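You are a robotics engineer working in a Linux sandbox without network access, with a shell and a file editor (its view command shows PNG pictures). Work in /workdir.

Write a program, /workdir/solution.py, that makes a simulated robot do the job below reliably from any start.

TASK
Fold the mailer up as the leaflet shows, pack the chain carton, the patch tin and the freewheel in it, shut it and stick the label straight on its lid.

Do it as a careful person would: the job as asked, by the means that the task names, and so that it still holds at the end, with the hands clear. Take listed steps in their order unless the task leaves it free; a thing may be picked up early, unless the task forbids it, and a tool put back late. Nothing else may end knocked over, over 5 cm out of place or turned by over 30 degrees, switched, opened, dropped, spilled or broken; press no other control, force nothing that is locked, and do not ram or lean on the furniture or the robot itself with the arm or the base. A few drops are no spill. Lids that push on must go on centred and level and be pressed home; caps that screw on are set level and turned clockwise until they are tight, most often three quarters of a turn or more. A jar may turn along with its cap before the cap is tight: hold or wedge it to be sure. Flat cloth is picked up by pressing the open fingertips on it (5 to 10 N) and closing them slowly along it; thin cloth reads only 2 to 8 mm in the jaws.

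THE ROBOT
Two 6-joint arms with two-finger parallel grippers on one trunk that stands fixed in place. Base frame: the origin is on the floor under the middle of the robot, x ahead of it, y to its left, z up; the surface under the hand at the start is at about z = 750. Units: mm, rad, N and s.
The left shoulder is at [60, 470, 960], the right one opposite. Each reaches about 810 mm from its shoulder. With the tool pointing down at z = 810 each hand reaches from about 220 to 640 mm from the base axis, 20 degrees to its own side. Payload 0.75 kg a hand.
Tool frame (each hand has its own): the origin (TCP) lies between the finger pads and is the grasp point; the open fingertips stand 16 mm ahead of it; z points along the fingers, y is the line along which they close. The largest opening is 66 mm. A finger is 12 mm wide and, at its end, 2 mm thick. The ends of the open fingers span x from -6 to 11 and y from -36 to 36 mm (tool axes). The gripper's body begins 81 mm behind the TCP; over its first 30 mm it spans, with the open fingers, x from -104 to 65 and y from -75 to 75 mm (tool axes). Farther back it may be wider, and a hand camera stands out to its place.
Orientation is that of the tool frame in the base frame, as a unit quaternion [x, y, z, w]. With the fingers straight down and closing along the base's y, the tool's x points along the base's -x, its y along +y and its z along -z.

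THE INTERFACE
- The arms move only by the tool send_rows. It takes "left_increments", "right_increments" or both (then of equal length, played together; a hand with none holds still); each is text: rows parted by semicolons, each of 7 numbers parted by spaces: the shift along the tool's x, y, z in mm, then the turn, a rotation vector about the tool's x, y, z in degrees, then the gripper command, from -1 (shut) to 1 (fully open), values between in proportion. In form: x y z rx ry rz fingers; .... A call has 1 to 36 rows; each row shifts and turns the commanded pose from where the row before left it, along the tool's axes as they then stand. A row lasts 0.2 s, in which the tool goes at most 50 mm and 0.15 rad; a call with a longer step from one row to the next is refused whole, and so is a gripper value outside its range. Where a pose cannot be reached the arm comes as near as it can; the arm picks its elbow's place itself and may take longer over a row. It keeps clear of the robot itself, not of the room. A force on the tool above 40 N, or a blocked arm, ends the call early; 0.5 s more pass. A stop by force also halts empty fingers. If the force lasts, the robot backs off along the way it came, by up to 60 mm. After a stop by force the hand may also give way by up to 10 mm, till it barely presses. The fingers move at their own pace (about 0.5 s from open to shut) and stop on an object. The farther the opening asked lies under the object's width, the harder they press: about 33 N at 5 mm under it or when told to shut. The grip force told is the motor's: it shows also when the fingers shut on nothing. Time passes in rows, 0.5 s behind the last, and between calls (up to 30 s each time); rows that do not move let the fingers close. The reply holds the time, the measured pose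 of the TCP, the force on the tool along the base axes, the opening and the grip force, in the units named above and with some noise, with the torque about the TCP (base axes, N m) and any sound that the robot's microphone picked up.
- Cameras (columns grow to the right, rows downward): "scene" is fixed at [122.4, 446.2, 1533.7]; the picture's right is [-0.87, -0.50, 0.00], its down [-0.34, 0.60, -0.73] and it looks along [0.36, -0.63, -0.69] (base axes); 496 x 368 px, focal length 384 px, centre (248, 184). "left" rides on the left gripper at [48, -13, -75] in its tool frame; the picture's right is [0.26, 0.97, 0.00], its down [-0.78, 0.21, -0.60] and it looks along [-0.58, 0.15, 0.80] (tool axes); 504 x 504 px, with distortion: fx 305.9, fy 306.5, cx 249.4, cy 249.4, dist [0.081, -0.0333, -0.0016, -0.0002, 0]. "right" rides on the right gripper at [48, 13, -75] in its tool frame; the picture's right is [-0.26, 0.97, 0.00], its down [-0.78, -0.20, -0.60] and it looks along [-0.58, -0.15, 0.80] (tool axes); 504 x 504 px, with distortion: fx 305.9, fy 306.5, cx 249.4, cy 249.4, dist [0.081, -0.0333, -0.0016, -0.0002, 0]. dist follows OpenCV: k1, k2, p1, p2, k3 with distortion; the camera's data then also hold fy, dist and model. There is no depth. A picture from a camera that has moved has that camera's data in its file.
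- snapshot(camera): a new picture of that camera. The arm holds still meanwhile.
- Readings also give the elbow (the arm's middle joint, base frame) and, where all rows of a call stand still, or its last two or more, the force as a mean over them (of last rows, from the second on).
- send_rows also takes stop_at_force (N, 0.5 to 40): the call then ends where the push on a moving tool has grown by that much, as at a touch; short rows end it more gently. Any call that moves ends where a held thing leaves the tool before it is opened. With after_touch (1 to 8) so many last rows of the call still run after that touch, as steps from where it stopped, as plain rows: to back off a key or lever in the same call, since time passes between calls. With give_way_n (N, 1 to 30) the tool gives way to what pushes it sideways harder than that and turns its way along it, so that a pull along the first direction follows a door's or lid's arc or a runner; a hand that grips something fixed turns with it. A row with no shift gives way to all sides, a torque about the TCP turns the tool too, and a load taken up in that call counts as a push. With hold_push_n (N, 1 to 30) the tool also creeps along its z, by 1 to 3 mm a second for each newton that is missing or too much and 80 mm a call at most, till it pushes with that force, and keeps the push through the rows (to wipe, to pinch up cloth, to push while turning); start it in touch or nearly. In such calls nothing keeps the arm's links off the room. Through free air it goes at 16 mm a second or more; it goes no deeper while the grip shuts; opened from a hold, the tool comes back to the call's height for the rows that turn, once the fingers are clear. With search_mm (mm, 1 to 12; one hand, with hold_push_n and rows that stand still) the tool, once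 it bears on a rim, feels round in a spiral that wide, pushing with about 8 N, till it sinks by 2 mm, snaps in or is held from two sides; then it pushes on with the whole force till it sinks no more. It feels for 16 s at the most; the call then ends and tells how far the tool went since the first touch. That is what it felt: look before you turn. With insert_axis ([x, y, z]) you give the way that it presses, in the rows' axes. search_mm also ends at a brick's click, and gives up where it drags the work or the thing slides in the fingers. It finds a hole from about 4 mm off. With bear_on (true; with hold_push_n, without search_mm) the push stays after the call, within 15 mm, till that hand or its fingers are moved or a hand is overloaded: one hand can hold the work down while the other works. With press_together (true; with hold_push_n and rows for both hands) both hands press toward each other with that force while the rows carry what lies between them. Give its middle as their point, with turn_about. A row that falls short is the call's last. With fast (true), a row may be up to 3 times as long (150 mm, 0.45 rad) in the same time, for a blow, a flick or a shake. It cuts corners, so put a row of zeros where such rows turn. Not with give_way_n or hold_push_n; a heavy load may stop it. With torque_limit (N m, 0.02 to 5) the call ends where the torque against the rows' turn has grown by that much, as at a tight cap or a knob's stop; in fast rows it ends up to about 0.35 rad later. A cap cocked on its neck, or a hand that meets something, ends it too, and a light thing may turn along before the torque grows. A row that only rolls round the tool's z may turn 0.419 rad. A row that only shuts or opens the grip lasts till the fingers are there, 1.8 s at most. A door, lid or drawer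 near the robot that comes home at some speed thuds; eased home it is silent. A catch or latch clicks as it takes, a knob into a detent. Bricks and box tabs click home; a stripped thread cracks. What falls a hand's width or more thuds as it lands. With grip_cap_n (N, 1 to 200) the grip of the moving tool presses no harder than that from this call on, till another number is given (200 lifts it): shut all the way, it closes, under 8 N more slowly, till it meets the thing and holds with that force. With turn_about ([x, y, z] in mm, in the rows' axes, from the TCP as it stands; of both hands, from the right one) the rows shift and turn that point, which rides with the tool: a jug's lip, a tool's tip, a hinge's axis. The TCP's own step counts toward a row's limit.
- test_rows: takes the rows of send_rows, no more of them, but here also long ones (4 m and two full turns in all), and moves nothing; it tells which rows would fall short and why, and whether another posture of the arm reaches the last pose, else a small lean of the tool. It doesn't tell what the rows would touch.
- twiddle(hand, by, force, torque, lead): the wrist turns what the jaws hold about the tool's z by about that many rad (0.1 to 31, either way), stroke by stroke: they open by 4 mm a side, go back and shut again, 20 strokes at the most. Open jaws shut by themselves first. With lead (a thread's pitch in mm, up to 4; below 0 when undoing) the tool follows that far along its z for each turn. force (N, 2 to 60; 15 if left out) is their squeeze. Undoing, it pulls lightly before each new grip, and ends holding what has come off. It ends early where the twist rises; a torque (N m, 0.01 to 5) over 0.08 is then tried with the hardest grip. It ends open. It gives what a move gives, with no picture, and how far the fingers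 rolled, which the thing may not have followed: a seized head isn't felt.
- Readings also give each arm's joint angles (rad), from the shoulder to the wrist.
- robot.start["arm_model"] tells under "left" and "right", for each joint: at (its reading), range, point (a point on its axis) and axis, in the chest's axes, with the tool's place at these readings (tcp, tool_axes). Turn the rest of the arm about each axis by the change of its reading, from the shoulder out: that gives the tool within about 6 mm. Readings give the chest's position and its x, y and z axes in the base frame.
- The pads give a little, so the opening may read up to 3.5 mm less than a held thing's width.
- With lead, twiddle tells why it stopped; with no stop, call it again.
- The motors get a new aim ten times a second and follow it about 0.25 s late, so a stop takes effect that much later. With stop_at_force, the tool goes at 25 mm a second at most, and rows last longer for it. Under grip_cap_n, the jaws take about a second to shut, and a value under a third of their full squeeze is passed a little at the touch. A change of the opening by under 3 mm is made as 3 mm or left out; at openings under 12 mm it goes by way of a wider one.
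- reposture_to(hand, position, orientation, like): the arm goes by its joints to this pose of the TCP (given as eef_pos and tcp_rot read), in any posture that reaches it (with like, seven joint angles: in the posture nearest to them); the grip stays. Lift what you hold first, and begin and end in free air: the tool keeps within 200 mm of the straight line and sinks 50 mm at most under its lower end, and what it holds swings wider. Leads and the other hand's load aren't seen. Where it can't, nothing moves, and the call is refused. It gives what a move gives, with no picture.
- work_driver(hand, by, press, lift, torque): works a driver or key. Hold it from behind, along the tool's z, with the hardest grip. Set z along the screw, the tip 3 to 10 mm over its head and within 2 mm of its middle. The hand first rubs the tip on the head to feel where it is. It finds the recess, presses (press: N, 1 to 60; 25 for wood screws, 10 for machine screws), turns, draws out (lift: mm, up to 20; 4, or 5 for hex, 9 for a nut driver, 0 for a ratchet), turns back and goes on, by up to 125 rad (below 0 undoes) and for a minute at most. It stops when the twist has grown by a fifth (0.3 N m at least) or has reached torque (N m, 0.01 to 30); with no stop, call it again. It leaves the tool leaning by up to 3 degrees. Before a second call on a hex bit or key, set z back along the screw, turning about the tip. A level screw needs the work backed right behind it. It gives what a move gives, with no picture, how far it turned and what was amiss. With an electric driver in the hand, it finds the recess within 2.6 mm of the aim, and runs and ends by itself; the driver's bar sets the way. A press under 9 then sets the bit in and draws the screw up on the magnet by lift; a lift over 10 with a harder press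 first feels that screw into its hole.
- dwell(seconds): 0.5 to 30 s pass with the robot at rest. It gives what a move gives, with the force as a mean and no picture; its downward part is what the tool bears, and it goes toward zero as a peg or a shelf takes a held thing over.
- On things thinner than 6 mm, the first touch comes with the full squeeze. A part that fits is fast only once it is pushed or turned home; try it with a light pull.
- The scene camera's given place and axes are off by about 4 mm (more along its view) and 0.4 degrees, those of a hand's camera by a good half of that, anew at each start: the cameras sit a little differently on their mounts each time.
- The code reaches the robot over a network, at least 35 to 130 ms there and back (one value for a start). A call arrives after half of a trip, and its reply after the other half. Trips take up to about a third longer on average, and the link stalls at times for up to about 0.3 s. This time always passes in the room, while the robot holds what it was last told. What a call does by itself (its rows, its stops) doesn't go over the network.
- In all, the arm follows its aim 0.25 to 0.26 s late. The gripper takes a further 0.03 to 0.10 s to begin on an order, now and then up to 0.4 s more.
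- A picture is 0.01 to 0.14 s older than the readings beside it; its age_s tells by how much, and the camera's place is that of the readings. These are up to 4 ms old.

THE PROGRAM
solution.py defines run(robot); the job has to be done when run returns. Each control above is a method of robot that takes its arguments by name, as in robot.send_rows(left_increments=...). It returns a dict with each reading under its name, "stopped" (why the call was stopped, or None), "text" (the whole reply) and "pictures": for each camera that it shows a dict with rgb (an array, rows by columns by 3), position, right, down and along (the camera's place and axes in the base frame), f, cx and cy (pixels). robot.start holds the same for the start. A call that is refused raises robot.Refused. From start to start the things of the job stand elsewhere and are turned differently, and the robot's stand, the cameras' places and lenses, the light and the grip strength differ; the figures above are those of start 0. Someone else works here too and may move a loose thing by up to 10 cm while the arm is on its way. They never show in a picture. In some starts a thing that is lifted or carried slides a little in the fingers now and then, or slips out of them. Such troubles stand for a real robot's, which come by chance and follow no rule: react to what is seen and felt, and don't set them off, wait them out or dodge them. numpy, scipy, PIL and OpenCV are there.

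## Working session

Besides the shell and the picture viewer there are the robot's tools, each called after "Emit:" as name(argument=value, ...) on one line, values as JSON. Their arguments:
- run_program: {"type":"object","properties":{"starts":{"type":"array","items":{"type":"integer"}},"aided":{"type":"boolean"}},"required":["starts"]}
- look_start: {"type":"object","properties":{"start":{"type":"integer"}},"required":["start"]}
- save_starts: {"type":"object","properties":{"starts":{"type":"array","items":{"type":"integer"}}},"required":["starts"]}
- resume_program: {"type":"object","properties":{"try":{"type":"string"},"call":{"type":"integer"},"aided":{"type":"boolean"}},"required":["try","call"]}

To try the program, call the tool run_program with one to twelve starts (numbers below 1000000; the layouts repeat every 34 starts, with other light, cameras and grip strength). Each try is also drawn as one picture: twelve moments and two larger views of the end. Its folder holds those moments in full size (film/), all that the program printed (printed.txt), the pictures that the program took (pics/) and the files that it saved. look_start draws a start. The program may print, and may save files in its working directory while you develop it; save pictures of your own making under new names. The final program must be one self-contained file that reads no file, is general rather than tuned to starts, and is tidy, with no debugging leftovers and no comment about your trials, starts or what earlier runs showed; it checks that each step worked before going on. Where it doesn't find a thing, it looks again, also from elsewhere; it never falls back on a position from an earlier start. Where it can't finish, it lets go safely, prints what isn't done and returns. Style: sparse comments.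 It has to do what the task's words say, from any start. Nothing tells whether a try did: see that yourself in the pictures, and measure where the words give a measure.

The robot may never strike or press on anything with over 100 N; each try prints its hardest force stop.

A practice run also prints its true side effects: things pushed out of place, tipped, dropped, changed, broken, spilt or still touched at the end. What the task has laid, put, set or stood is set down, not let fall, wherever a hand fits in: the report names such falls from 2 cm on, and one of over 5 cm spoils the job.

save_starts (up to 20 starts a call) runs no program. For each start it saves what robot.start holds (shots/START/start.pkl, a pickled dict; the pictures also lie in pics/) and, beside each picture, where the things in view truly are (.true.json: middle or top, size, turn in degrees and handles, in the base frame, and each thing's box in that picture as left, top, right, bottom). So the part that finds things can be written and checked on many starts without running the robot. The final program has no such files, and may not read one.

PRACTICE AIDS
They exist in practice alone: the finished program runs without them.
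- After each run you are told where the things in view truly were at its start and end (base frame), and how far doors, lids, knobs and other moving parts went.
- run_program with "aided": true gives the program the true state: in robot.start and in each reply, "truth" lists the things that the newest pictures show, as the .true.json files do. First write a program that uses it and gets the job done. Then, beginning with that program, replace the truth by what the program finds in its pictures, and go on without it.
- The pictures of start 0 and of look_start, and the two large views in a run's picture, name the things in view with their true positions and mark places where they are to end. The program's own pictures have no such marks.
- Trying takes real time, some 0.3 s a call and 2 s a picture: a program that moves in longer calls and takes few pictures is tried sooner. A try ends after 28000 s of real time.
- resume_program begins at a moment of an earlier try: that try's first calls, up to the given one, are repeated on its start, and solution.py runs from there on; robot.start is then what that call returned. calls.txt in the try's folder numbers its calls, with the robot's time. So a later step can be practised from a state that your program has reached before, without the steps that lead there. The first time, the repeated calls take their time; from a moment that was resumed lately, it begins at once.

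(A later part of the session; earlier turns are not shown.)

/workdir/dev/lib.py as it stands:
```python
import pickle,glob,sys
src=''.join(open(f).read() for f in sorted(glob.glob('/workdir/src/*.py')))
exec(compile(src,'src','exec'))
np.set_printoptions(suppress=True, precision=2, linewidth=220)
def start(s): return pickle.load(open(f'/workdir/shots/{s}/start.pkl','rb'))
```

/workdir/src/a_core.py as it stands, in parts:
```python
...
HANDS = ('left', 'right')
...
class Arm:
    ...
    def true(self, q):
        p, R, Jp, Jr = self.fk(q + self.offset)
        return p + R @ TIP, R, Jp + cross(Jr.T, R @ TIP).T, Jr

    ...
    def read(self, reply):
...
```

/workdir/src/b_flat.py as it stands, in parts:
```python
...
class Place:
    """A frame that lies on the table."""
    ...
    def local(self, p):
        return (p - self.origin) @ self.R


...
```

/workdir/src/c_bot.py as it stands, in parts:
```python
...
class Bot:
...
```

View /workdir/tmp/m.png

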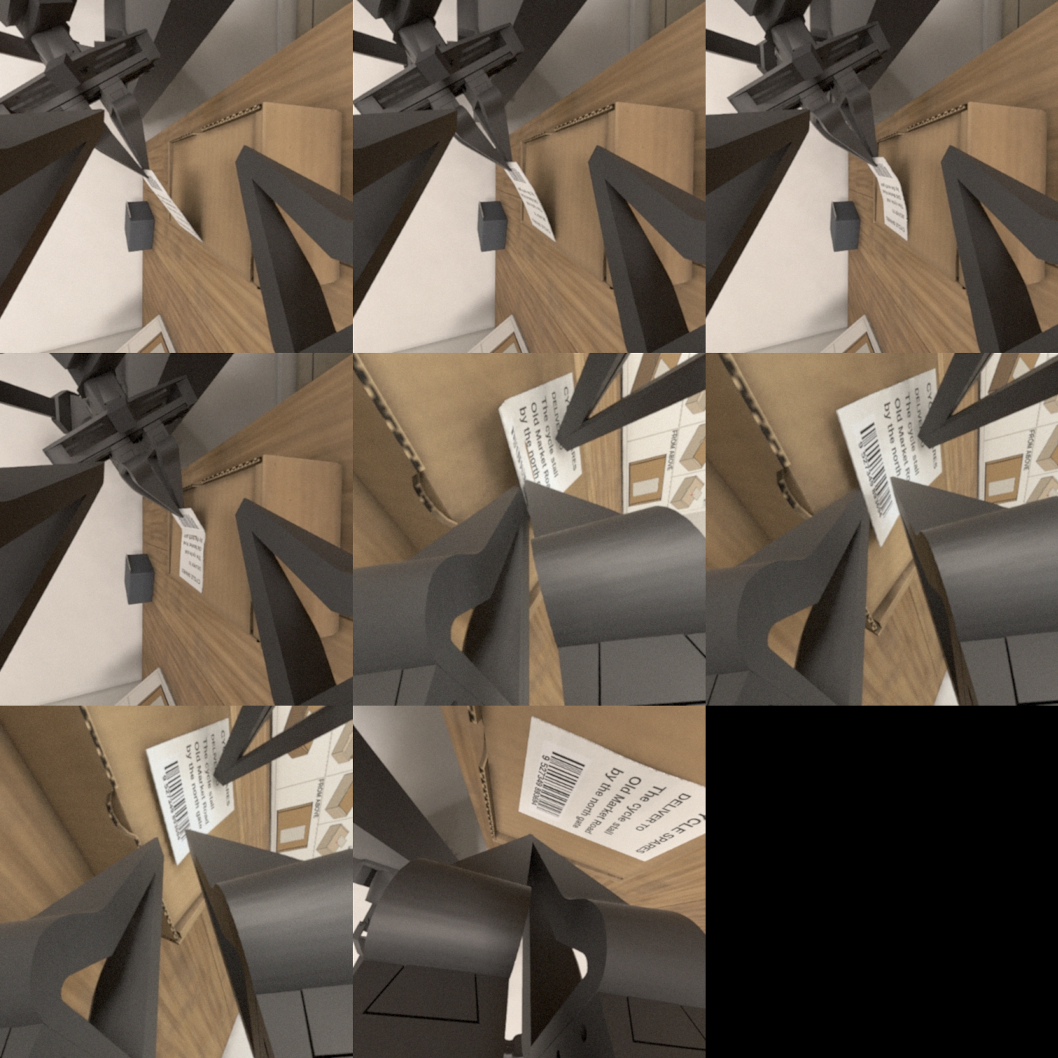

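```bash
cd /workdir; cat tmp/top.py; cat dev/views.py | head -45
```

```text
exec(open('/workdir/dev/lib.py').read())
import json
def top(s,res=3.2,X=(130,800),Y=(-680,440)):
    S=start(s); pic=S['pictures']['scene']
    xs=np.arange(X[1],X[0],-res); ys=np.arange(Y[1],Y[0],-res)
    P=np.stack(np.broadcast_arrays(xs[:,None],ys[None,:],750.),-1)
    img=sample(pic['rgb'],project(pic,P,camera_pose(pic))).copy()
    px=lambda p:np.round(np.c_[(Y[1]-p[:,1])/res,(X[1]-p[:,0])/res]).astype(np.int32)
    cv2.polylines(img,[px(Place(335,0,-np.pi/2).flat(OUTLINE))],True,(255,0,0),1)
    cv2.putText(img,str(s),(4,14),0,.5,(255,255,0),1)
    return img
L=[top(int(s)) for s in sys.argv[1:]]
while len(L)%4: L.append(L[0]*0)
cv2.imwrite('/workdir/tmp/m.png',np.vstack([np.hstack(L[i:i+4]) for i in range(0,len(L),4)])[...,::-1])
exec(open('/workdir/dev/lib.py').read())
st=start(19)
class R0: start=st
b=Bot(R0); rng=np.random.default_rng(0)
pl=Place(355,0,-np.pi/2)
BODY=np.array([(x,y,z) for x in(-104,65) for y in(-75,75) for z in(-97,-200)]+[(0,36,0),(0,-36,0)],float)
def campose(arm,q,x):
    arm.offset=x[:6]; p,R=arm.true(q)[:2]; c,C=nudge(arm.eye,x[6:12]); arm.offset=np.zeros(6); return p+R@c,R@C
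spread=np.r_[.025,.012,.012,.07,.04,.07,[2.]*3,[.004]*3,50,50,.2]
for h in ['right']:
    arm=b.arms[h]; pic=st['pictures'][h]; cands=[]
    while len(cands)<500:
        tgt=pl((rng.uniform(-20,120),rng.uniform(-20,80),0)); al=vec(rng.uniform(-.8,.9),rng.uniform(-.5,1.1),-1)
        p,R=b.aim_camera(h,tgt,al,rng.uniform(170,330),rot(EZ,rng.uniform(-180,180))@EX)
        q,m=arm.ik(p,R,vec(.9,.5,1.1,0,1.2,logm(R@DOWN.T)[2]*-1+.9))
        if m>1 or (q<arm.limits[:,0]+.1).any() or (q>arm.limits[:,1]-.08).any() or abs(q[3])>1.3 or q[4]<.3 or q[2]<.3 or abs(q[5]-.9)>2: continue
        B=p+BODY@R.T
        if B[:,2].min()<810 or (B[:,0]<200)[B[:,2]<880].any() or B[:,0].max()>560: continue
        pose=campose(arm,q,np.zeros(12)); px=project(pic,pl.flat(MARKS),pose)
        ok=(px>5).all(1)&(px<499).all(1)&(px[:,1]<330)
        if ok.sum()<130: continue
        def f(x):
            X=Place(*(pl.xyt+x[12:])).flat(MARKS[ok]); return project(pic,X,campose(arm,q,x)).ravel()
        def g(x):
            at=Place(*(pl.xyt+x[12:])); c,C=campose(arm,q,x); return np.r_[at.local(c),logm(at.R.T@C@pose[1].T@pl.R)]
        J=np.array([(g(e*1e-3*spread)-g(e*0))/1e-3 for e in np.eye(15)]).T/vec(.6,.6,.6,.002,.002,.002)[:,None]
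        cands.append((q,p,R,J.T@J,ok.sum()))
    G=[]
    for p,R in ((pl((224,0,0)),frame(vec(0,.3,-1),EX)),(pl((90,0,60)),frame(vec(.3,.6,-1),EY)),(pl((0,-60,30)),frame(vec(.1,.8,-1),EX)),(pl((50,100,0)),frame(vec(.5,.6,-1),EY))):
        q,_=arm.ik(p,R,vec(.9,.5,1.1,0,1.2,0))
        def g(x):
            arm.offset=x[:6]; r=Place(*(pl.xyt+x[12:])).local(arm.true(q)[0]); arm.offset=np.zeros(6); return r
        G.append(np.array([(g(e*1e-3*spread)-g(e*0))/1e-3 for e in np.eye(15)]).T)
    G=np.vstack(G); cost=lambda H: np.sqrt(np.trace(G@np.linalg.solve(H,G.T))/4)
    for n in (4,6,8):
        ch=[]
        for it in range(3*n):
            if len(ch)==n: ch.pop(0)
            H=np.eye(15)+sum(cands[i][3] for i in ch)
            ch.append(int(np.argmin([cost(H+c[3]) for c in cands])))
        print(n,cost(np.eye(15)+sum(cands[i][3] for i in ch)))
        for i in sorted(ch,key=lambda i:cands[i][0][5]): print('  ',tuple(np.round(cands[i][0],2).tolist()),cands[i][1].round(),cands[i][2][:,2],cands[i][4])
```

```bash
cd /workdir; sed -i 's/Place(335,0/Place(362,0/; s/res=3.2,X=(130,800),Y=(-680,440)/res=3.4,X=(130,850),Y=(-720,500)/' tmp/top.py; python tmp/top.py 0 1 2 3 5 6 7 10 12 13 17 20 23 25 27 31 32 33 26 8
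```

```text
(no output)
```

View /workdir/tmp/m.png

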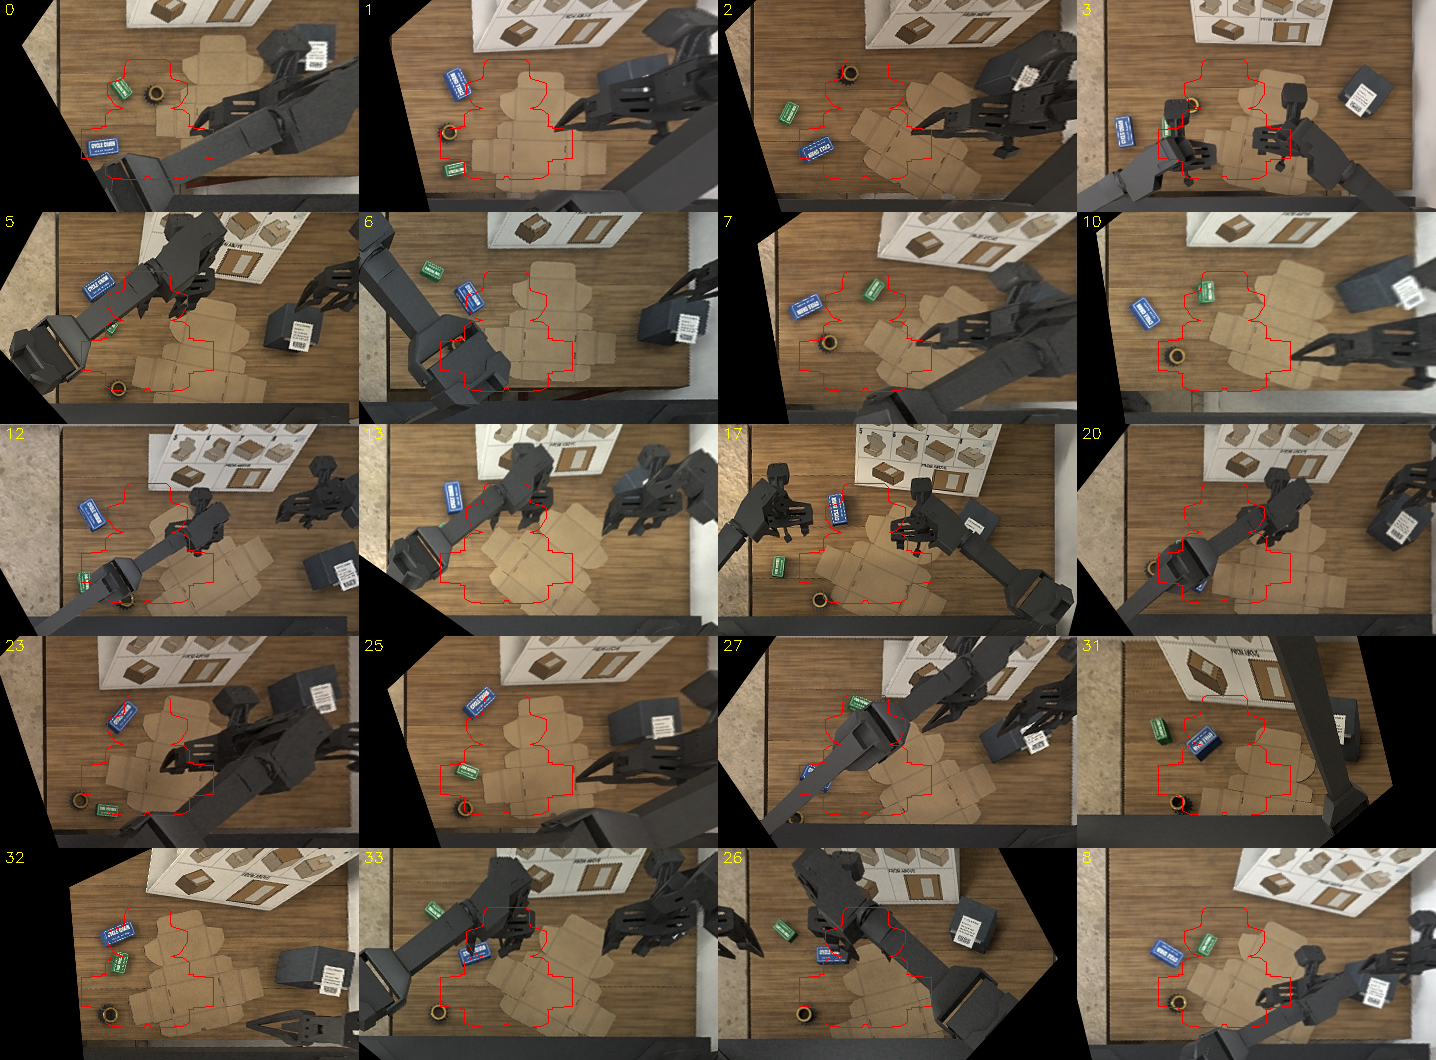

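```bash
cd /workdir; cat > tmp/a.py <<'E'
exec(open('/workdir/dev/lib.py').read())
VIEWS=[(0.55,0.63,1.69,1.15,1.1,-0.43),(1.42,0.43,1.68,-0.86,1.61,-0.43),(1.43,0.33,1.72,-0.66,0.69,2.82),(0.81,0.79,0.95,0.11,1.36,2.78),(0.15,0.33,2.05,1.28,0.89,2.06),(.35,0.,1.7,0,1.45,.35)]
class R0: start=start(19)
b=Bot(R0); pl=Place(355,0,-np.pi/2)
for h in HANDS:
    a=b.arms[h]; print(h,a.eye[0],a.eye[1].T,a.axes)
    for q in VIEWS:
        p,R=a.true(np.array(q))[:2]; c=p+R@a.eye[0]; C=R@a.eye[1]; t=c+C[:,2]*(750-c[2])/C[2,2]
        print('tip',pl.local(p).round(),'z',R[:,2]@pl.R,'cam',pl.local(c).round(),'target',pl.local(t).round(),'right',C[:,0]@pl.R)
for s in range(0,34,3): S=start(s); print(s,np.round(S['left_eef_pos']),np.round(S['right_eef_pos']),np.round(S['pictures']['scene']['position']),S['chest position'])
E
python tmp/a.py
```

```text
left [ 43.57 -12.15 -90.24] [[ 0.26  0.97 -0.  ]
 [-0.78  0.21 -0.6 ]
 [-0.58  0.15  0.8 ]] [[ 0.    0.   -1.  ]
 [ 0.8   0.6   0.  ]
 [ 0.8   0.6   0.  ]
 [-0.6   0.8   0.08]
 [ 0.8   0.6  -0.  ]
 [ 0.01 -0.01  1.  ]]
tip [-80.   3.  89.] z [ 0.74 -0.35 -0.58] cam [-154.   -6.  158.] target [ 8. 56.  0.] right [-0.66 -0.16 -0.74]
tip [-144.  -79.  191.] z [-0.48  0.69 -0.54] cam [-136. -144.  268.] target [-111.   48.    0.] right [0.42 0.72 0.55]
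tip [  34. -142.  163.] z [ 0.39  0.45 -0.8 ] cam [  39. -200.  246.] target [-30. -10.   0.] right [-0.22 -0.8  -0.56]
tip [-44.  76. 114.] z [ 0.1  -0.05 -0.99] cam [-19. 110. 206.] target [-113.    6.    0.] right [ 0.62 -0.77  0.11]
tip [-248.  100.  128.] z [ 0.78  0.16 -0.61] cam [-321.  130.  191.] target [-112.  -15.    0.] right [ 0.63 -0.11  0.77]
tip [-348.   34.  256.] z [-0.   -0.01 -1.  ] cam [-336.   -9.  346.] target [-403.  235.    0.] right [-0.97 -0.26  0.01]
right [ 43.3   12.1  -91.01] [[-0.26  0.97 -0.  ]
 [-0.78 -0.21 -0.6 ]
 [-0.58 -0.15  0.8 ]] [[ 0.    0.    1.  ]
 [-0.77  0.63  0.  ]
 [-0.77  0.63  0.  ]
 [ 0.63  0.77 -0.08]
 [-0.77  0.63 -0.  ]
 [-0.   -0.01 -1.  ]]
tip [80.  3. 90.] z [-0.74 -0.35 -0.58] cam [154.  -6. 158.] target [-9. 57.  0.] right [-0.65  0.16  0.74]
tip [144. -79. 191.] z [ 0.48  0.69 -0.54] cam [ 136. -144.  268.] target [111.  46.   0.] right [ 0.42 -0.72 -0.55]
tip [ -34. -142.  164.] z [-0.39  0.45 -0.8 ] cam [ -39. -200.  246.] target [30. -8.  0.] right [-0.23  0.8   0.56]
tip [ 44.  76. 114.] z [-0.1  -0.05 -0.99] cam [ 19. 109. 207.] target [114.   6.   0.] right [ 0.62  0.78 -0.1 ]
tip [248. 100. 128.] z [-0.78  0.16 -0.61] cam [322. 130. 191.] target [113. -16.   0.] right [ 0.63  0.11 -0.77]
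tip [348.  34. 256.] z [ 0.   -0.01 -1.  ] cam [336.  -9. 347.] target [402. 236.   0.] right [-0.97  0.26 -0.  ]
0 [ 287.   41. 1058.] [ 346. -352. 1067.] [ 122.  446. 1534.] [0.1, 0.1, 959.9]
3 [ 282.   71. 1072.] [ 316. -160. 1077.] [ 232.  -58. 1834.] [-0.1, -0.1, 960.1]
6 [ 359.  678. 1036.] [ 370. -194. 1027.] [ -41.  765. 1636.] [0.0, -0.1, 960.0]
9 [340.  99. 997.] [ 260. -128. 1088.] [ -10.  380. 1634.] [0.1, 0.1, 960.2]
12 [354.   3. 958.] [ 420. -306.  994.] [-158.  683. 2307.] [-0.1, 0.1, 960.0]
15 [ 280.   77. 1056.] [ 364. -205. 1014.] [ 129.  999. 1568.] [-0.2, 0.0, 960.1]
18 [ 277.   86. 1065.] [ 398. -280. 1018.] [-206.  479. 1430.] [-0.1, -0.2, 960.1]
21 [ 288.   34. 1051.] [ 333. -254. 1076.] [ -72.  250. 1635.] [-0.1, -0.1, 959.7]
24 [336. 112. 988.] [ 324. -143. 1045.] [-221.  448. 1927.] [0.1, -0.2, 960.2]
27 [ 349.   61. 1007.] [ 355. -221.  984.] [-252.  711. 1768.] [0.2, 0.1, 960.1]
30 [ 316.  159. 1036.] [ 331. -124.  995.] [ 133.  696. 1392.] [0.1, -0.0, 960.0]
33 [ 330.  129. 1024.] [ 312. -168. 1061.] [ -55.  268. 1682.] [0.1, -0.0, 959.9]
```

```bash
cd /workdir; ls; wc -l src/* dev/*.py | tail -70; cat src/a_core.py
```

```text
__pycache__
dev
pics
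runs
shots
solution.py
src
start0
tmp
   118 src/b_flat.py
   174 src/c_bot.py
    40 src/d_box.py
   250 src/f_fold.py
   110 src/g_lid.py
    38 src/h_pack.py
    10 src/i_label.py
    13 dev/calls.py
   132 dev/dbg.py
    37 dev/dry.py
    15 dev/e1.py
    14 dev/e10.py
    30 dev/e11.py
    31 dev/e12.py
    38 dev/e13.py
    35 dev/e14.py
    36 dev/e15.py
    38 dev/e16.py
    33 dev/e17.py
    23 dev/e18.py
    23 dev/e19.py
    26 dev/e2.py
    25 dev/e20.py
    16 dev/e21.py
    23 dev/e22.py
    11 dev/e23.py
    14 dev/e24.py
    26 dev/e25.py
    15 dev/e26.py
    14 dev/e27.py
    11 dev/e28.py
    12 dev/e29.py
    33 dev/e3.py
     3 dev/e30.py
    17 dev/e31.py
     3 dev/e32.py
    11 dev/e33.py
     8 dev/e34.py
     5 dev/e35.py
     5 dev/e36.py
    11 dev/e37.py
    10 dev/e38.py
    10 dev/e39.py
    12 dev/e4.py
    16 dev/e40.py
    10 dev/e41.py
     4 dev/e42.py
     9 dev/e43.py
    13 dev/e44.py
    19 dev/e45.py
    23 dev/e5.py
    21 dev/e6.py
    23 dev/e7.py
    16 dev/e8.py
    11 dev/e9.py
   112 dev/geo.py
    12 dev/hist.py
    33 dev/kin0.py
     5 dev/lib.py
    55 dev/lib0.py
     8 dev/logc.py
    11 dev/mk.py
    16 dev/mont.py
    24 dev/replay.py
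     8 dev/show.py
     6 dev/txt.py
    42 dev/views.py
    27 dev/vis0.py
    99 dev/vis1.py
  2384 total
import re

import cv2
import numpy as np
from scipy.ndimage import gaussian_filter1d
from scipy.optimize import least_squares
from scipy.spatial.transform import Rotation as Rot

TABLE = 750.0
HANDS = ('left', 'right')
SIDE = {'left': -1, 'right': 1}
JOINTS = [0, 1, 3, 4, 5, 6]
EX, EY, EZ = np.eye(3)


class Failed(Exception):
    pass


def vec(*v):
    return np.array(v, float)


def unit(v):
    v = np.asarray(v, float)
    return v / np.linalg.norm(v)


def sind(deg):
    return np.sin(np.radians(deg))


def cosd(deg):
    return np.cos(np.radians(deg))


def expm(w):
    a = np.sqrt(w @ w)
    if a < 1e-12:
        return np.eye(3)
    x, y, z = w / a
    K = np.array([[0, -z, y], [z, 0, -x], [-y, x, 0]])
    return np.eye(3) + np.sin(a) * K + (1 - np.cos(a)) * K @ K


def logm(R):
    return Rot.from_matrix(R).as_rotvec()


def rot(axis, deg):
    return expm(unit(axis) * np.radians(deg))


def frame(z, y):
    z = unit(z)
    y = unit(np.asarray(y, float) - z * np.dot(y, z))
    return np.column_stack([np.cross(y, z), y, z])


def cross(a, b):
    return a[..., [1, 2, 0]] * b[..., [2, 0, 1]] - a[..., [2, 0, 1]] * b[..., [1, 2, 0]]


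DOWN = frame(-EZ, EY)
TIP = vec(4.7, 0, 16)


class Arm:
    """Kinematics of one arm. Poses are those of the point between the fingertips."""
    STIFFNESS = vec(150, 320, 330, 50, 115, 30) * 1000

    def __init__(self, name, start):
        self.name = name
        m = start['arm_model'][name]
        self.at = np.array(m['at'])[JOINTS]
        self.limits = np.array(m['range'])[JOINTS]
        self.axes = np.array([unit(m['axis'][j]) for j in JOINTS])
        self.points = np.array(m['point'])[JOINTS] + vec(0, 0, round(start['chest position'][2]))
        self.tcp = np.array(m['tcp']) + vec(0, 0, round(start['chest position'][2]))
        self.tool = Rot.from_matrix(np.array(m['tool_axes']).T).as_matrix()
        self.offset = np.zeros(6)
        self.mount = np.zeros(6)
        self.read(start)
        self.opening = 66.0
        self.settle()

    def settle(self):
        """Take the measured pose as the commanded one."""
        self.cmd, self.push = self.raw, np.zeros(3)
        self.goal = self.q.copy()
        self.lag = np.zeros(6)

    def fk(self, q):
        R, t = np.eye(3), np.zeros(3)
        axes, points = np.empty((6, 3)), np.empty((6, 3))
        for j in range(6):
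            axes[j], points[j] = R @ self.axes[j], R @ self.points[j] + t
            Q = expm(axes[j] * (q[j] - self.at[j]))
            R, t = Q @ R, Q @ (t - points[j]) + points[j]
        p = R @ self.tcp + t
        return p, R @ self.tool, cross(axes, p - points).T, axes.T

    def true(self, q):
        p, R, Jp, Jr = self.fk(q + self.offset)
        return p + R @ TIP, R, Jp + cross(Jr.T, R @ TIP).T, Jr

    def ik(self, p, R, q):
        q = q.copy()
        for _ in range(40):
            p0, R0, Jp, Jr = self.true(q)
            e = np.r_[p - p0, 200 * logm(R @ R0.T)]
            if np.abs(e).max() < .02:
                break
            J = np.vstack([Jp, 200 * Jr])
            d = np.linalg.solve(J.T @ J + np.eye(6), J.T @ e)
            q += d * min(1, .3 / np.abs(d).max())
        return q, np.abs(e).max()

    def posture(self, p, R):
        """Joint angles for a pose, with the elbow up and the wrist unflipped; None if out of reach."""
        for roll in (0, 2, -2):
            q, miss = self.ik(p, R, vec(np.arctan2(*(p - self.points[0])[1::-1]), .4, 1.3, 0, 1.2, roll))
            if q[4] < 0:
                q[3:] = q[3] + np.pi, -q[4], q[5] + np.pi
            q[3:] = (q[3:] + np.pi) % (2 * np.pi) - np.pi
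            if miss < 1 and self.within(q):
                return q
        return None

    def within(self, q):
        return (q > self.limits[:, 0] + .03).all() and (q < self.limits[:, 1] - .03).all()

    def read(self, reply):
        n = self.name
        self.raw = np.array(reply[n + '_eef_pos']), Rot.from_quat(reply[n + '_tcp_rot']).as_matrix()
        q = np.array(reply[n + '_joint angles'])[JOINTS]
        p, _, Jp, _ = self.fk(q)
        self.q = q + Jp.T @ np.linalg.solve(Jp @ Jp.T + 3e3 * np.eye(3), self.raw[0] - p)
        self.width = reply[n + '_gripper_width']
        self.force = np.array(reply[n + '_force'])

    @property
    def pose(self):
        return self.true(self.q)[:2]

    @property
    def aim(self):
        return self.true(self.goal)[:2]

    def friction(self, q):
        """How far the joints rest off their command after turning up and after turning down."""
        p, R = self.fk(q)[:2]
        reach = np.linalg.norm((p - 200 * R[:, 2] - self.points[1])[:2]) - 450
        return vec(-2.5, -11 + .028 * reach, -8, -2, 0, -3) / 1000, vec(2.5, 27 + .075 * reach, 7.5, 2, 7, 3) / 1000

    def trim(self, gain):
        """Put a miss in free air down to the command, so that the next row makes up for it."""
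        p0, R0 = self.fk(self.goal)[:2]
        p1, R1 = self.fk(self.goal + gain * (self.q - self.goal))[:2]
        self.cmd = self.cmd[0] + p1 - p0, R1 @ R0.T @ self.cmd[1]

    def row(self, q, opening, push):
        """One row towards joint angles q, leading each joint by its friction and by what it takes to push."""
        lo, hi = self.friction(q)
        self.lag = np.clip(self.lag - (q - self.goal) * (hi - lo) / .004, lo, hi)
        self.goal, self.opening, self.push = q, opening, push
        p1, R1 = self.fk(q - self.lag + push @ self.true(q)[2] / self.STIFFNESS)[:2]
        p0, R0 = self.cmd
        shift, turn = R0.T @ (p1 - p0), logm(R0.T @ R1)
        shift *= min(1, 49.5 / max(np.linalg.norm(shift), 1e-9))
        turn *= min(1, .148 / max(np.linalg.norm(turn), 1e-9))
        row = np.round(np.r_[shift, np.degrees(turn), opening / 33 - 1], 3)
        self.cmd = p0 + R0 @ row[:3], R0 @ expm(np.radians(row[3:6]))
        return ' '.join('%.3f' % x for x in row)


def camera_pose(pic):
    R = np.column_stack([pic['right'], pic['down'], pic['along']])
    return np.array(pic['position'], float), Rot.from_matrix(R).as_matrix()


def project(pic, X, pose):
    c = (np.asarray(X, float) - pose[0]) @ pose[1]
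    z = np.maximum(c[..., 2], 1e-3)
    x, y = c[..., 0] / z, c[..., 1] / z
    if 'dist' in pic:
        k1, k2, p1, p2, k3 = pic['dist']
        r2 = np.minimum(x * x + y * y, 2.0)
        k = 1 + k1 * r2 + k2 * r2 ** 2 + k3 * r2 ** 3
        x, y = x * k + 2 * p1 * x * y + p2 * (r2 + 2 * x * x), y * k + p1 * (r2 + 2 * y * y) + 2 * p2 * x * y
    return np.clip(np.stack([pic['f'] * x + pic['cx'], pic.get('fy', pic['f']) * y + pic['cy']], -1), -9999, 9999)


def sample(img, px):
    px = px.astype(np.float32)
    shape = px.shape[:-1]
    px = px.reshape(shape[0], -1, 2)
    return cv2.remap(img, px[..., 0], px[..., 1], cv2.INTER_LINEAR).reshape(shape + img.shape[2:])


def nudge(pose, x):
    return pose[0] + x[:3], expm(x[3:6]) @ pose[1]
```

```bash
cd /workdir; cat src/b_flat.py src/c_bot.py
```

```text
# The flat blank in its own frame: x to the right, y towards the lid, in mm.
CARD = 2.6
HALF_OUTLINE = [
    (0, 287.3), (58, 287.3), (63, 286), (70.5, 281.5), (76.5, 273), (77.5, 255), (77.5, 230.5), (82.5, 230), (82.5, 223),
    (136.3, 204.3), (136.3, 169.5), (126, 154), (115, 139), (104, 129), (93, 123.5), (82.5, 121.5), (82.5, 120),
    (90.3, 120), (90.3, 118), (118.5, 116), (142.5, 102), (142.5, 63), (139.5, 60), (139.5, 58), (156.3, 58), (156.3, 54),
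    (163, 53.5), (224.3, 50.5), (224.3, -50.5), (163, -53.5), (156.3, -54), (156.3, -58), (139.5, -58), (139.5, -60),
    (142.5, -63), (142.5, -102), (118.5, -116), (90.3, -118), (90.3, -119.3), (10.5, -119.3), (7.4, -111.9), (0, -108.8)]
OUTLINE = np.array(HALF_OUTLINE + [(-u, v) for u, v in HALF_OUTLINE[-2:0:-1]], float)
RIM, CUT, CREASE = 0, 1, 2


def flat_marks():
    lines = [(a, b, RIM) for a, b in zip(OUTLINE, np.roll(OUTLINE, -1, 0))]
    for s in (-1, 1):
        for t in (-1, 1):
            lines += [((87 * s, 19 * t), (87 * s, 40.5 * t), CUT), ((95 * s, 59 * t), (137 * s, 59 * t), CUT),
                      ((90 * s, 64 * t), (90 * s, 114 * t), CREASE)]
        lines.append(((81.8 * s, 128), (81.8 * s, 220), CREASE))
    lines += [((-75, v), (75, v), CREASE) for v in (-56.5, 56.5, 119.4, 229.1)]
    marks = []
    for a, b, kind in lines:
        a, d = np.array(a, float), np.subtract(b, a)
        length = np.linalg.norm(d)
        n, d = int(length / 7), d / length
        marks += [(*(a + d * (2 + (i + .5) / n * (length - 4))), -d[1], d[0], kind) for i in range(n)]
    marks = np.array(marks)
    return marks[:, :2], marks[:, 2:4], marks[:, 4].astype(int)


MARKS, MARK_NORMALS, MARK_KINDS = flat_marks()


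class Place:
    """A frame that lies on the table."""

    def __init__(self, x, y, yaw):
        self.xyt = vec(x, y, yaw)
        self.origin, self.R = vec(x, y, TABLE), expm(EZ * yaw)

    def __call__(self, p):
        return self.origin + np.asarray(p, float) @ self.R.T

    def flat(self, uv, z=CARD):
        return self.origin + uv @ self.R[:, :2].T + EZ * z

    def local(self, p):
        return (p - self.origin) @ self.R


def card_contrast(pic):
    """Log brightness in which card stands out from wood, and where either is in view."""
    rgb = pic['rgb'].astype(np.float32) + 8
    soft = cv2.GaussianBlur(rgb, (0, 0), 1.5)
    brown = ((np.log(soft[..., 0] / soft[..., 2]) > .24) & (soft[..., 0] > 60)).astype(np.uint8)
    brown = cv2.morphologyEx(brown, cv2.MORPH_CLOSE, np.ones((9, 9), np.uint8))
    brown = cv2.erode(brown, np.ones((5, 5), np.uint8), borderValue=0)
    return np.log(rgb[..., 2] * .7 + rgb[..., 1] * .3), brown.astype(np.float32)


def search_blank(pic, pose, guess, reach, turn, count=1):
    """The likeliest places of the flat blank round a guess, by its outline."""
    grey, usable = card_contrast(pic)
    res, k = 3.0, int(reach / 3)
    axis = np.arange(-110 - k, 111 + k) * res
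    px = project(pic, guess.flat(np.stack(np.meshgrid(axis, axis), -1)), pose)
    seen = cv2.erode((sample(usable, px) > .99).astype(np.uint8), np.ones((3, 3), np.uint8))
    gy, gx = np.gradient(sample(cv2.GaussianBlur(grey, (0, 0), 1.0), px))
    weight = seen / (np.hypot(gx, gy) + .05)
    gx, gy = (cv2.GaussianBlur(g * weight, (0, 0), 1.5) for g in (gx, gy))
    found = []
    for a in np.radians(np.arange(-turn, turn + .1, 2)):
        R = expm(EZ * a)[:2, :2]
        cells = np.round(MARKS[MARK_KINDS == RIM] @ R.T / res).astype(int) + 110
        score = np.zeros((2 * k + 1, 2 * k + 1), np.float32)
        for (i, j), n in zip(cells, MARK_NORMALS[MARK_KINDS == RIM] @ R.T):
            score -= gx[j:j + 2 * k + 1, i:i + 2 * k + 1] * n[0] + gy[j:j + 2 * k + 1, i:i + 2 * k + 1] * n[1]
        j, i = np.unravel_index(score.argmax(), score.shape)
        found.append((score[j, i], Place(*guess.flat(vec(i - k, j - k) * res)[:2], guess.xyt[2] + a)))
    return [place for _, place in sorted(found, key=lambda f: -f[0])[:count]]


def fit_camera(pic, pose, place, radii=(14, 10, 6, 4, 3, 2.5)):
    """The camera pose that puts the blank's lines on those in the picture, its weight, and the share that fits."""
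    grey, usable = card_contrast(pic)
    grey = cv2.GaussianBlur(grey, (0, 0), .7)
    along = MARK_NORMALS[:, ::-1] * [1, -1]
    origin, rows = pose[0], np.arange(len(MARKS))
    for radius in radii:
        s = np.linspace(-1, 1, 41) * (radius + 3)
        ds = s[1] - s[0]
        uv = (MARKS[:, None, None] + s[:, None, None] * MARK_NORMALS[:, None, None]
              + np.linspace(-2.5, 2.5, 5)[:, None] * along[:, None, None])
        px = project(pic, place.flat(uv), pose)
        profile, seen = sample(grey, px).mean(2), sample(usable, px).min(2) > .9
        step = -gaussian_filter1d(profile, .8 / ds, order=1, mode='nearest') / ds
        line = gaussian_filter1d(profile, 1.5 / ds, order=2, mode='nearest', truncate=6) / ds ** 2 * 2
        r = np.where((MARK_KINDS == RIM)[:, None], step, line) * (np.abs(s) <= radius) * seen
        k = np.clip(r.argmax(1), 1, len(s) - 2)
        a, b, c = r[rows, k - 1], r[rows, k], r[rows, k + 1]
        seen = seen[:, 14:27].all(1)
        good = (a > 0) & (c > 0) & (b > np.where(MARK_KINDS == CREASE, .008, .025)) & seen
        good &= (MARK_KINDS != CREASE) | (radius < 7)
        if good.sum() < 20:
            return pose, np.zeros((6, 6)), 0, 0.0
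        offset = s[k] + ds * .5 * (a - c) / np.minimum(a - 2 * b + c, -1e-9)
        X = place.flat(MARKS[good])
        hit = project(pic, place.flat((MARKS + offset[:, None] * MARK_NORMALS)[good]), pose)
        t = project(pic, place.flat((MARKS + along)[good]), pose) - project(pic, X, pose)
        normal = t[:, ::-1] * [1, -1] / np.maximum(np.linalg.norm(t, axis=1), 1e-9)[:, None]
        fit = least_squares(
            lambda x: np.r_[((project(pic, X, nudge(pose, x)) - hit) * normal).sum(1), (pose[0] + x[:3] - origin) / 60],
            np.zeros(6), x_scale=[1, 1, 1, .003, .003, .003], loss='cauchy', f_scale=radius / 5, max_nfev=15)
        pose = nudge(pose, fit.x)
    fitting = int((np.abs(fit.fun[:-3]) < .8).sum())
    return pose, fit.jac.T @ fit.jac, fitting, fitting / seen.sum()


class View:
    """A picture together with the readings at its time."""

    def __init__(self, pic, arm=None):
        self.pic, self.arm = pic, arm
        if arm:
            self.q, self.width = arm.q.copy(), arm.width
            p, R = camera_pose(pic)
            self.eye = arm.raw[1].T @ (p - arm.raw[0]) - TIP, arm.raw[1].T @ R

    @property
    def pose(self):
        if not self.arm:
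            return camera_pose(self.pic)
        p, R = self.arm.true(self.q)[:2]
        c, C = nudge(self.arm.eye, self.arm.mount)
        return p + R @ c, R @ C


class Bot:
    def __init__(self, robot):
        self.robot, self.reply, self.clicks = robot, robot.start, 0
        self.arms = {h: Arm(h, robot.start) for h in HANDS}
        for h, arm in self.arms.items():
            arm.eye = View(robot.start['pictures'][h], arm).eye

    def update(self, reply):
        self.reply = reply
        self.clicks += ''.join(re.findall(r'heard:.*', reply.get('text', ''))).count('click')
        for arm in self.arms.values():
            arm.read(reply)

    def look(self, camera):
        return View(self.robot.snapshot(camera=camera)['pictures'][camera], self.arms.get(camera))

    def move(self, speed=25, turn=6.5, rest=0, options=None, **ways):
        """Play ways of (point, orientation, opening, push) for one hand or both; speed is in mm a row."""
        count = max(len(w) for w in ways.values())
        plans = {h: self.plan((*self.arms[h].aim, self.arms[h].opening, self.arms[h].push), way, count) for h, way in ways.items()}
        steps = np.max([self.steps(plan, speed, turn) for plan in plans.values()], 0)
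        paths = {h: self.follow(self.arms[h], self.arms[h].goal, plan, steps) for h, plan in plans.items()}
        self.play({h: p + p[-1:] * rest for h, p in paths.items()}, options)

    def go(self, speed=40, turn=7.5, **ways):
        """A move that ends in free air."""
        self.move(speed, turn, 1, **ways)
        for h in ways:
            self.arms[h].trim(.7)

    def swing(self, **goals):
        """Go by the joints to the given angles."""
        paths = {}
        for h, stops in goals.items():
            arm = self.arms[h]
            q0, paths[h] = arm.goal, []
            for q1 in map(np.array, stops):
                paths[h] += [(q, arm.opening, 0 * EZ) for q in self.by_joints(arm, q0, q1)]
                q0 = q1
        count = max(len(p) for p in paths.values()) + 1
        self.play({h: p + p[-1:] * (count - len(p)) for h, p in paths.items()})

    def hop(self, height, **goals):
        """Go to poses (point, orientation, opening) by way of a height over the table."""
        paths = {}
        for h, (p, R, opening) in goals.items():
            arm = self.arms[h]
            p0, R0 = arm.aim
            up, over = (np.r_[x[:2], max(x[2], TABLE + height)] for x in (p0, p))
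            q = arm.posture(over, R)
            if q is None:
                raise Failed('the %s hand cannot reach %s' % (h, np.round(over)))
            path = self.line(arm, (arm.goal, arm.opening, arm.push), [(None, None, None, 0 * EZ), (up,)], 30)
            path += [(x, opening, 0 * EZ) for x in self.by_joints(arm, path[-1][0], q)]
            paths[h] = path + self.line(arm, path[-1], [(p,)], 25)
        count = max(len(p) for p in paths.values()) + 1
        self.play({h: p + p[-1:] * (count - len(p)) for h, p in paths.items()})
        for h in goals:
            self.arms[h].trim(.7)

    def line(self, arm, first, way, speed):
        plan = self.plan((*arm.true(first[0])[:2], *first[1:]), way, len(way))
        return self.follow(arm, first[0], plan, self.steps(plan, speed, 7.5))

    @staticmethod
    def plan(first, way, count):
        plan = [first]
        for i in range(count):
            given = (*way[i], None, None, None) if i < len(way) else (None,) * 4
            plan.append(tuple(old if new is None else new for old, new in zip(plan[-1], given)))
        return plan

    @staticmethod
    def steps(plan, speed, turn):
        return [max(1, int(np.ceil(max(np.linalg.norm(p1 - p0) / speed, np.degrees(np.linalg.norm(logm(R1 @ R0.T))) / turn,
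                                       np.linalg.norm(f1 - f0) / 3) - .05)))
                for (p0, R0, _, f0), (p1, R1, _, f1) in zip(plan, plan[1:])]

    @staticmethod
    def follow(arm, q, plan, steps):
        path = []
        for (p0, R0, w0, f0), (p1, R1, w1, f1), n in zip(plan, plan[1:], steps):
            turn = logm(R1 @ R0.T)
            for f in np.arange(1, n + 1) / n:
                q, miss = arm.ik(p0 + (p1 - p0) * f, expm(turn * f) @ R0, q)
                if miss > 1 or not arm.within(q):
                    raise Failed('the %s hand cannot reach %s %s' % (arm.name, np.round(p0 + (p1 - p0) * f), np.round(q, 2)))
                path.append((q, w0 + (w1 - w0) * f, f0 + (f1 - f0) * f))
        return path

    @staticmethod
    def by_joints(arm, q0, q1):
        poses = [arm.fk(q0 + (q1 - q0) * f)[:2] for f in np.linspace(0, 1, 7)]
        n = int(6 * max(max(np.linalg.norm(b[0] - a[0]) / 45, np.linalg.norm(logm(b[1] @ a[1].T)) / .14)
                        for a, b in zip(poses, poses[1:]))) + 1
        return [q0 + (q1 - q0) * (i + 1) / n for i in range(n)]

    def play(self, paths, options=None):
        done = 0
        while done < max(len(p) for p in paths.values()):
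            rows = {h + '_increments': '; '.join(self.arms[h].row(*x) for x in p[done:done + 36]) for h, p in paths.items()}
            self.update(self.robot.send_rows(**rows, **(options or {})))
            why = self.reply['stopped']
            if not why:
                done += 36
                continue
            for h in paths if 'left the tool' in why else HANDS:
                self.arms[h].settle()
            if 'left the tool' not in why:
                raise Failed(why)
            done += int(re.search(r'row (\d+)', why).group(1))

    def aim_camera(self, hand, target, along, distance, heading):
        """The hand's pose from which its camera looks along a direction at a target."""
        c, C = self.arms[hand].eye
        R = frame(along, heading) @ C.T
        return target - unit(along) * distance - R @ c, R


def calibrate(shots, place):
    """Fit the arms' reading errors and the blank's place to camera poses (view, pose, weight) in the blank's frame."""
    arms = list({view.arm for view, _, _ in shots})
    spread = np.r_[.025, .012, .012, .07, .04, .07, [2.0] * 3, [.004] * 3]
    floor = np.diag(vec(.4, .4, .4, .0012, .0012, .0012) ** 2)
    whiten = [np.linalg.cholesky(np.linalg.inv(np.linalg.inv(w) + floor)).T for _, _, w in shots]

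    def residuals(x):
        at = Place(*(place.xyt + x[:3] * [1, 1, .005]))
        for i, arm in enumerate(arms):
            arm.offset, arm.mount = (x[3 + 12 * i:15 + 12 * i] * spread).reshape(2, 6)
        out = [x[3:]]
        for arm in arms:
            q = next(view.q for view, _, _ in shots if view.arm is arm)
            out.append((arm.fk(q + arm.offset)[0] - arm.fk(q)[0]) / 6)
        for (view, (c, C), _), W in zip(shots, whiten):
            p, R = view.pose
            out.append(W @ np.r_[at.local(p) - c, logm(at.R.T @ R @ C.T)])
        return np.concatenate(out)

    fit = least_squares(residuals, np.zeros(3 + 12 * len(arms)), loss='soft_l1', f_scale=2.5)
    return Place(*(place.xyt + fit.x[:3] * [1, 1, .005])), residuals(fit.x)[15 * len(arms):].reshape(-1, 6)


def measure_blank(view, guess, reach, turn):
    """(view, camera pose in the blank's frame, weight) and the blank's rough place, or None if it isn't seen."""
    pose, home, best = view.pose, Place(0, 0, 0), None
    for place in search_blank(view.pic, pose, guess, reach, turn, 3):
        (c, C), weight, count, share = fit_camera(view.pic, (home(place.local(pose[0])), place.R.T @ pose[1]), home)
        if count > 70 and share > .55 and (not best or count > best[0]):
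            best = count, (view, (home.local(c), C), weight), place
            if share > .75:
                break
    return best and best[1:]
```

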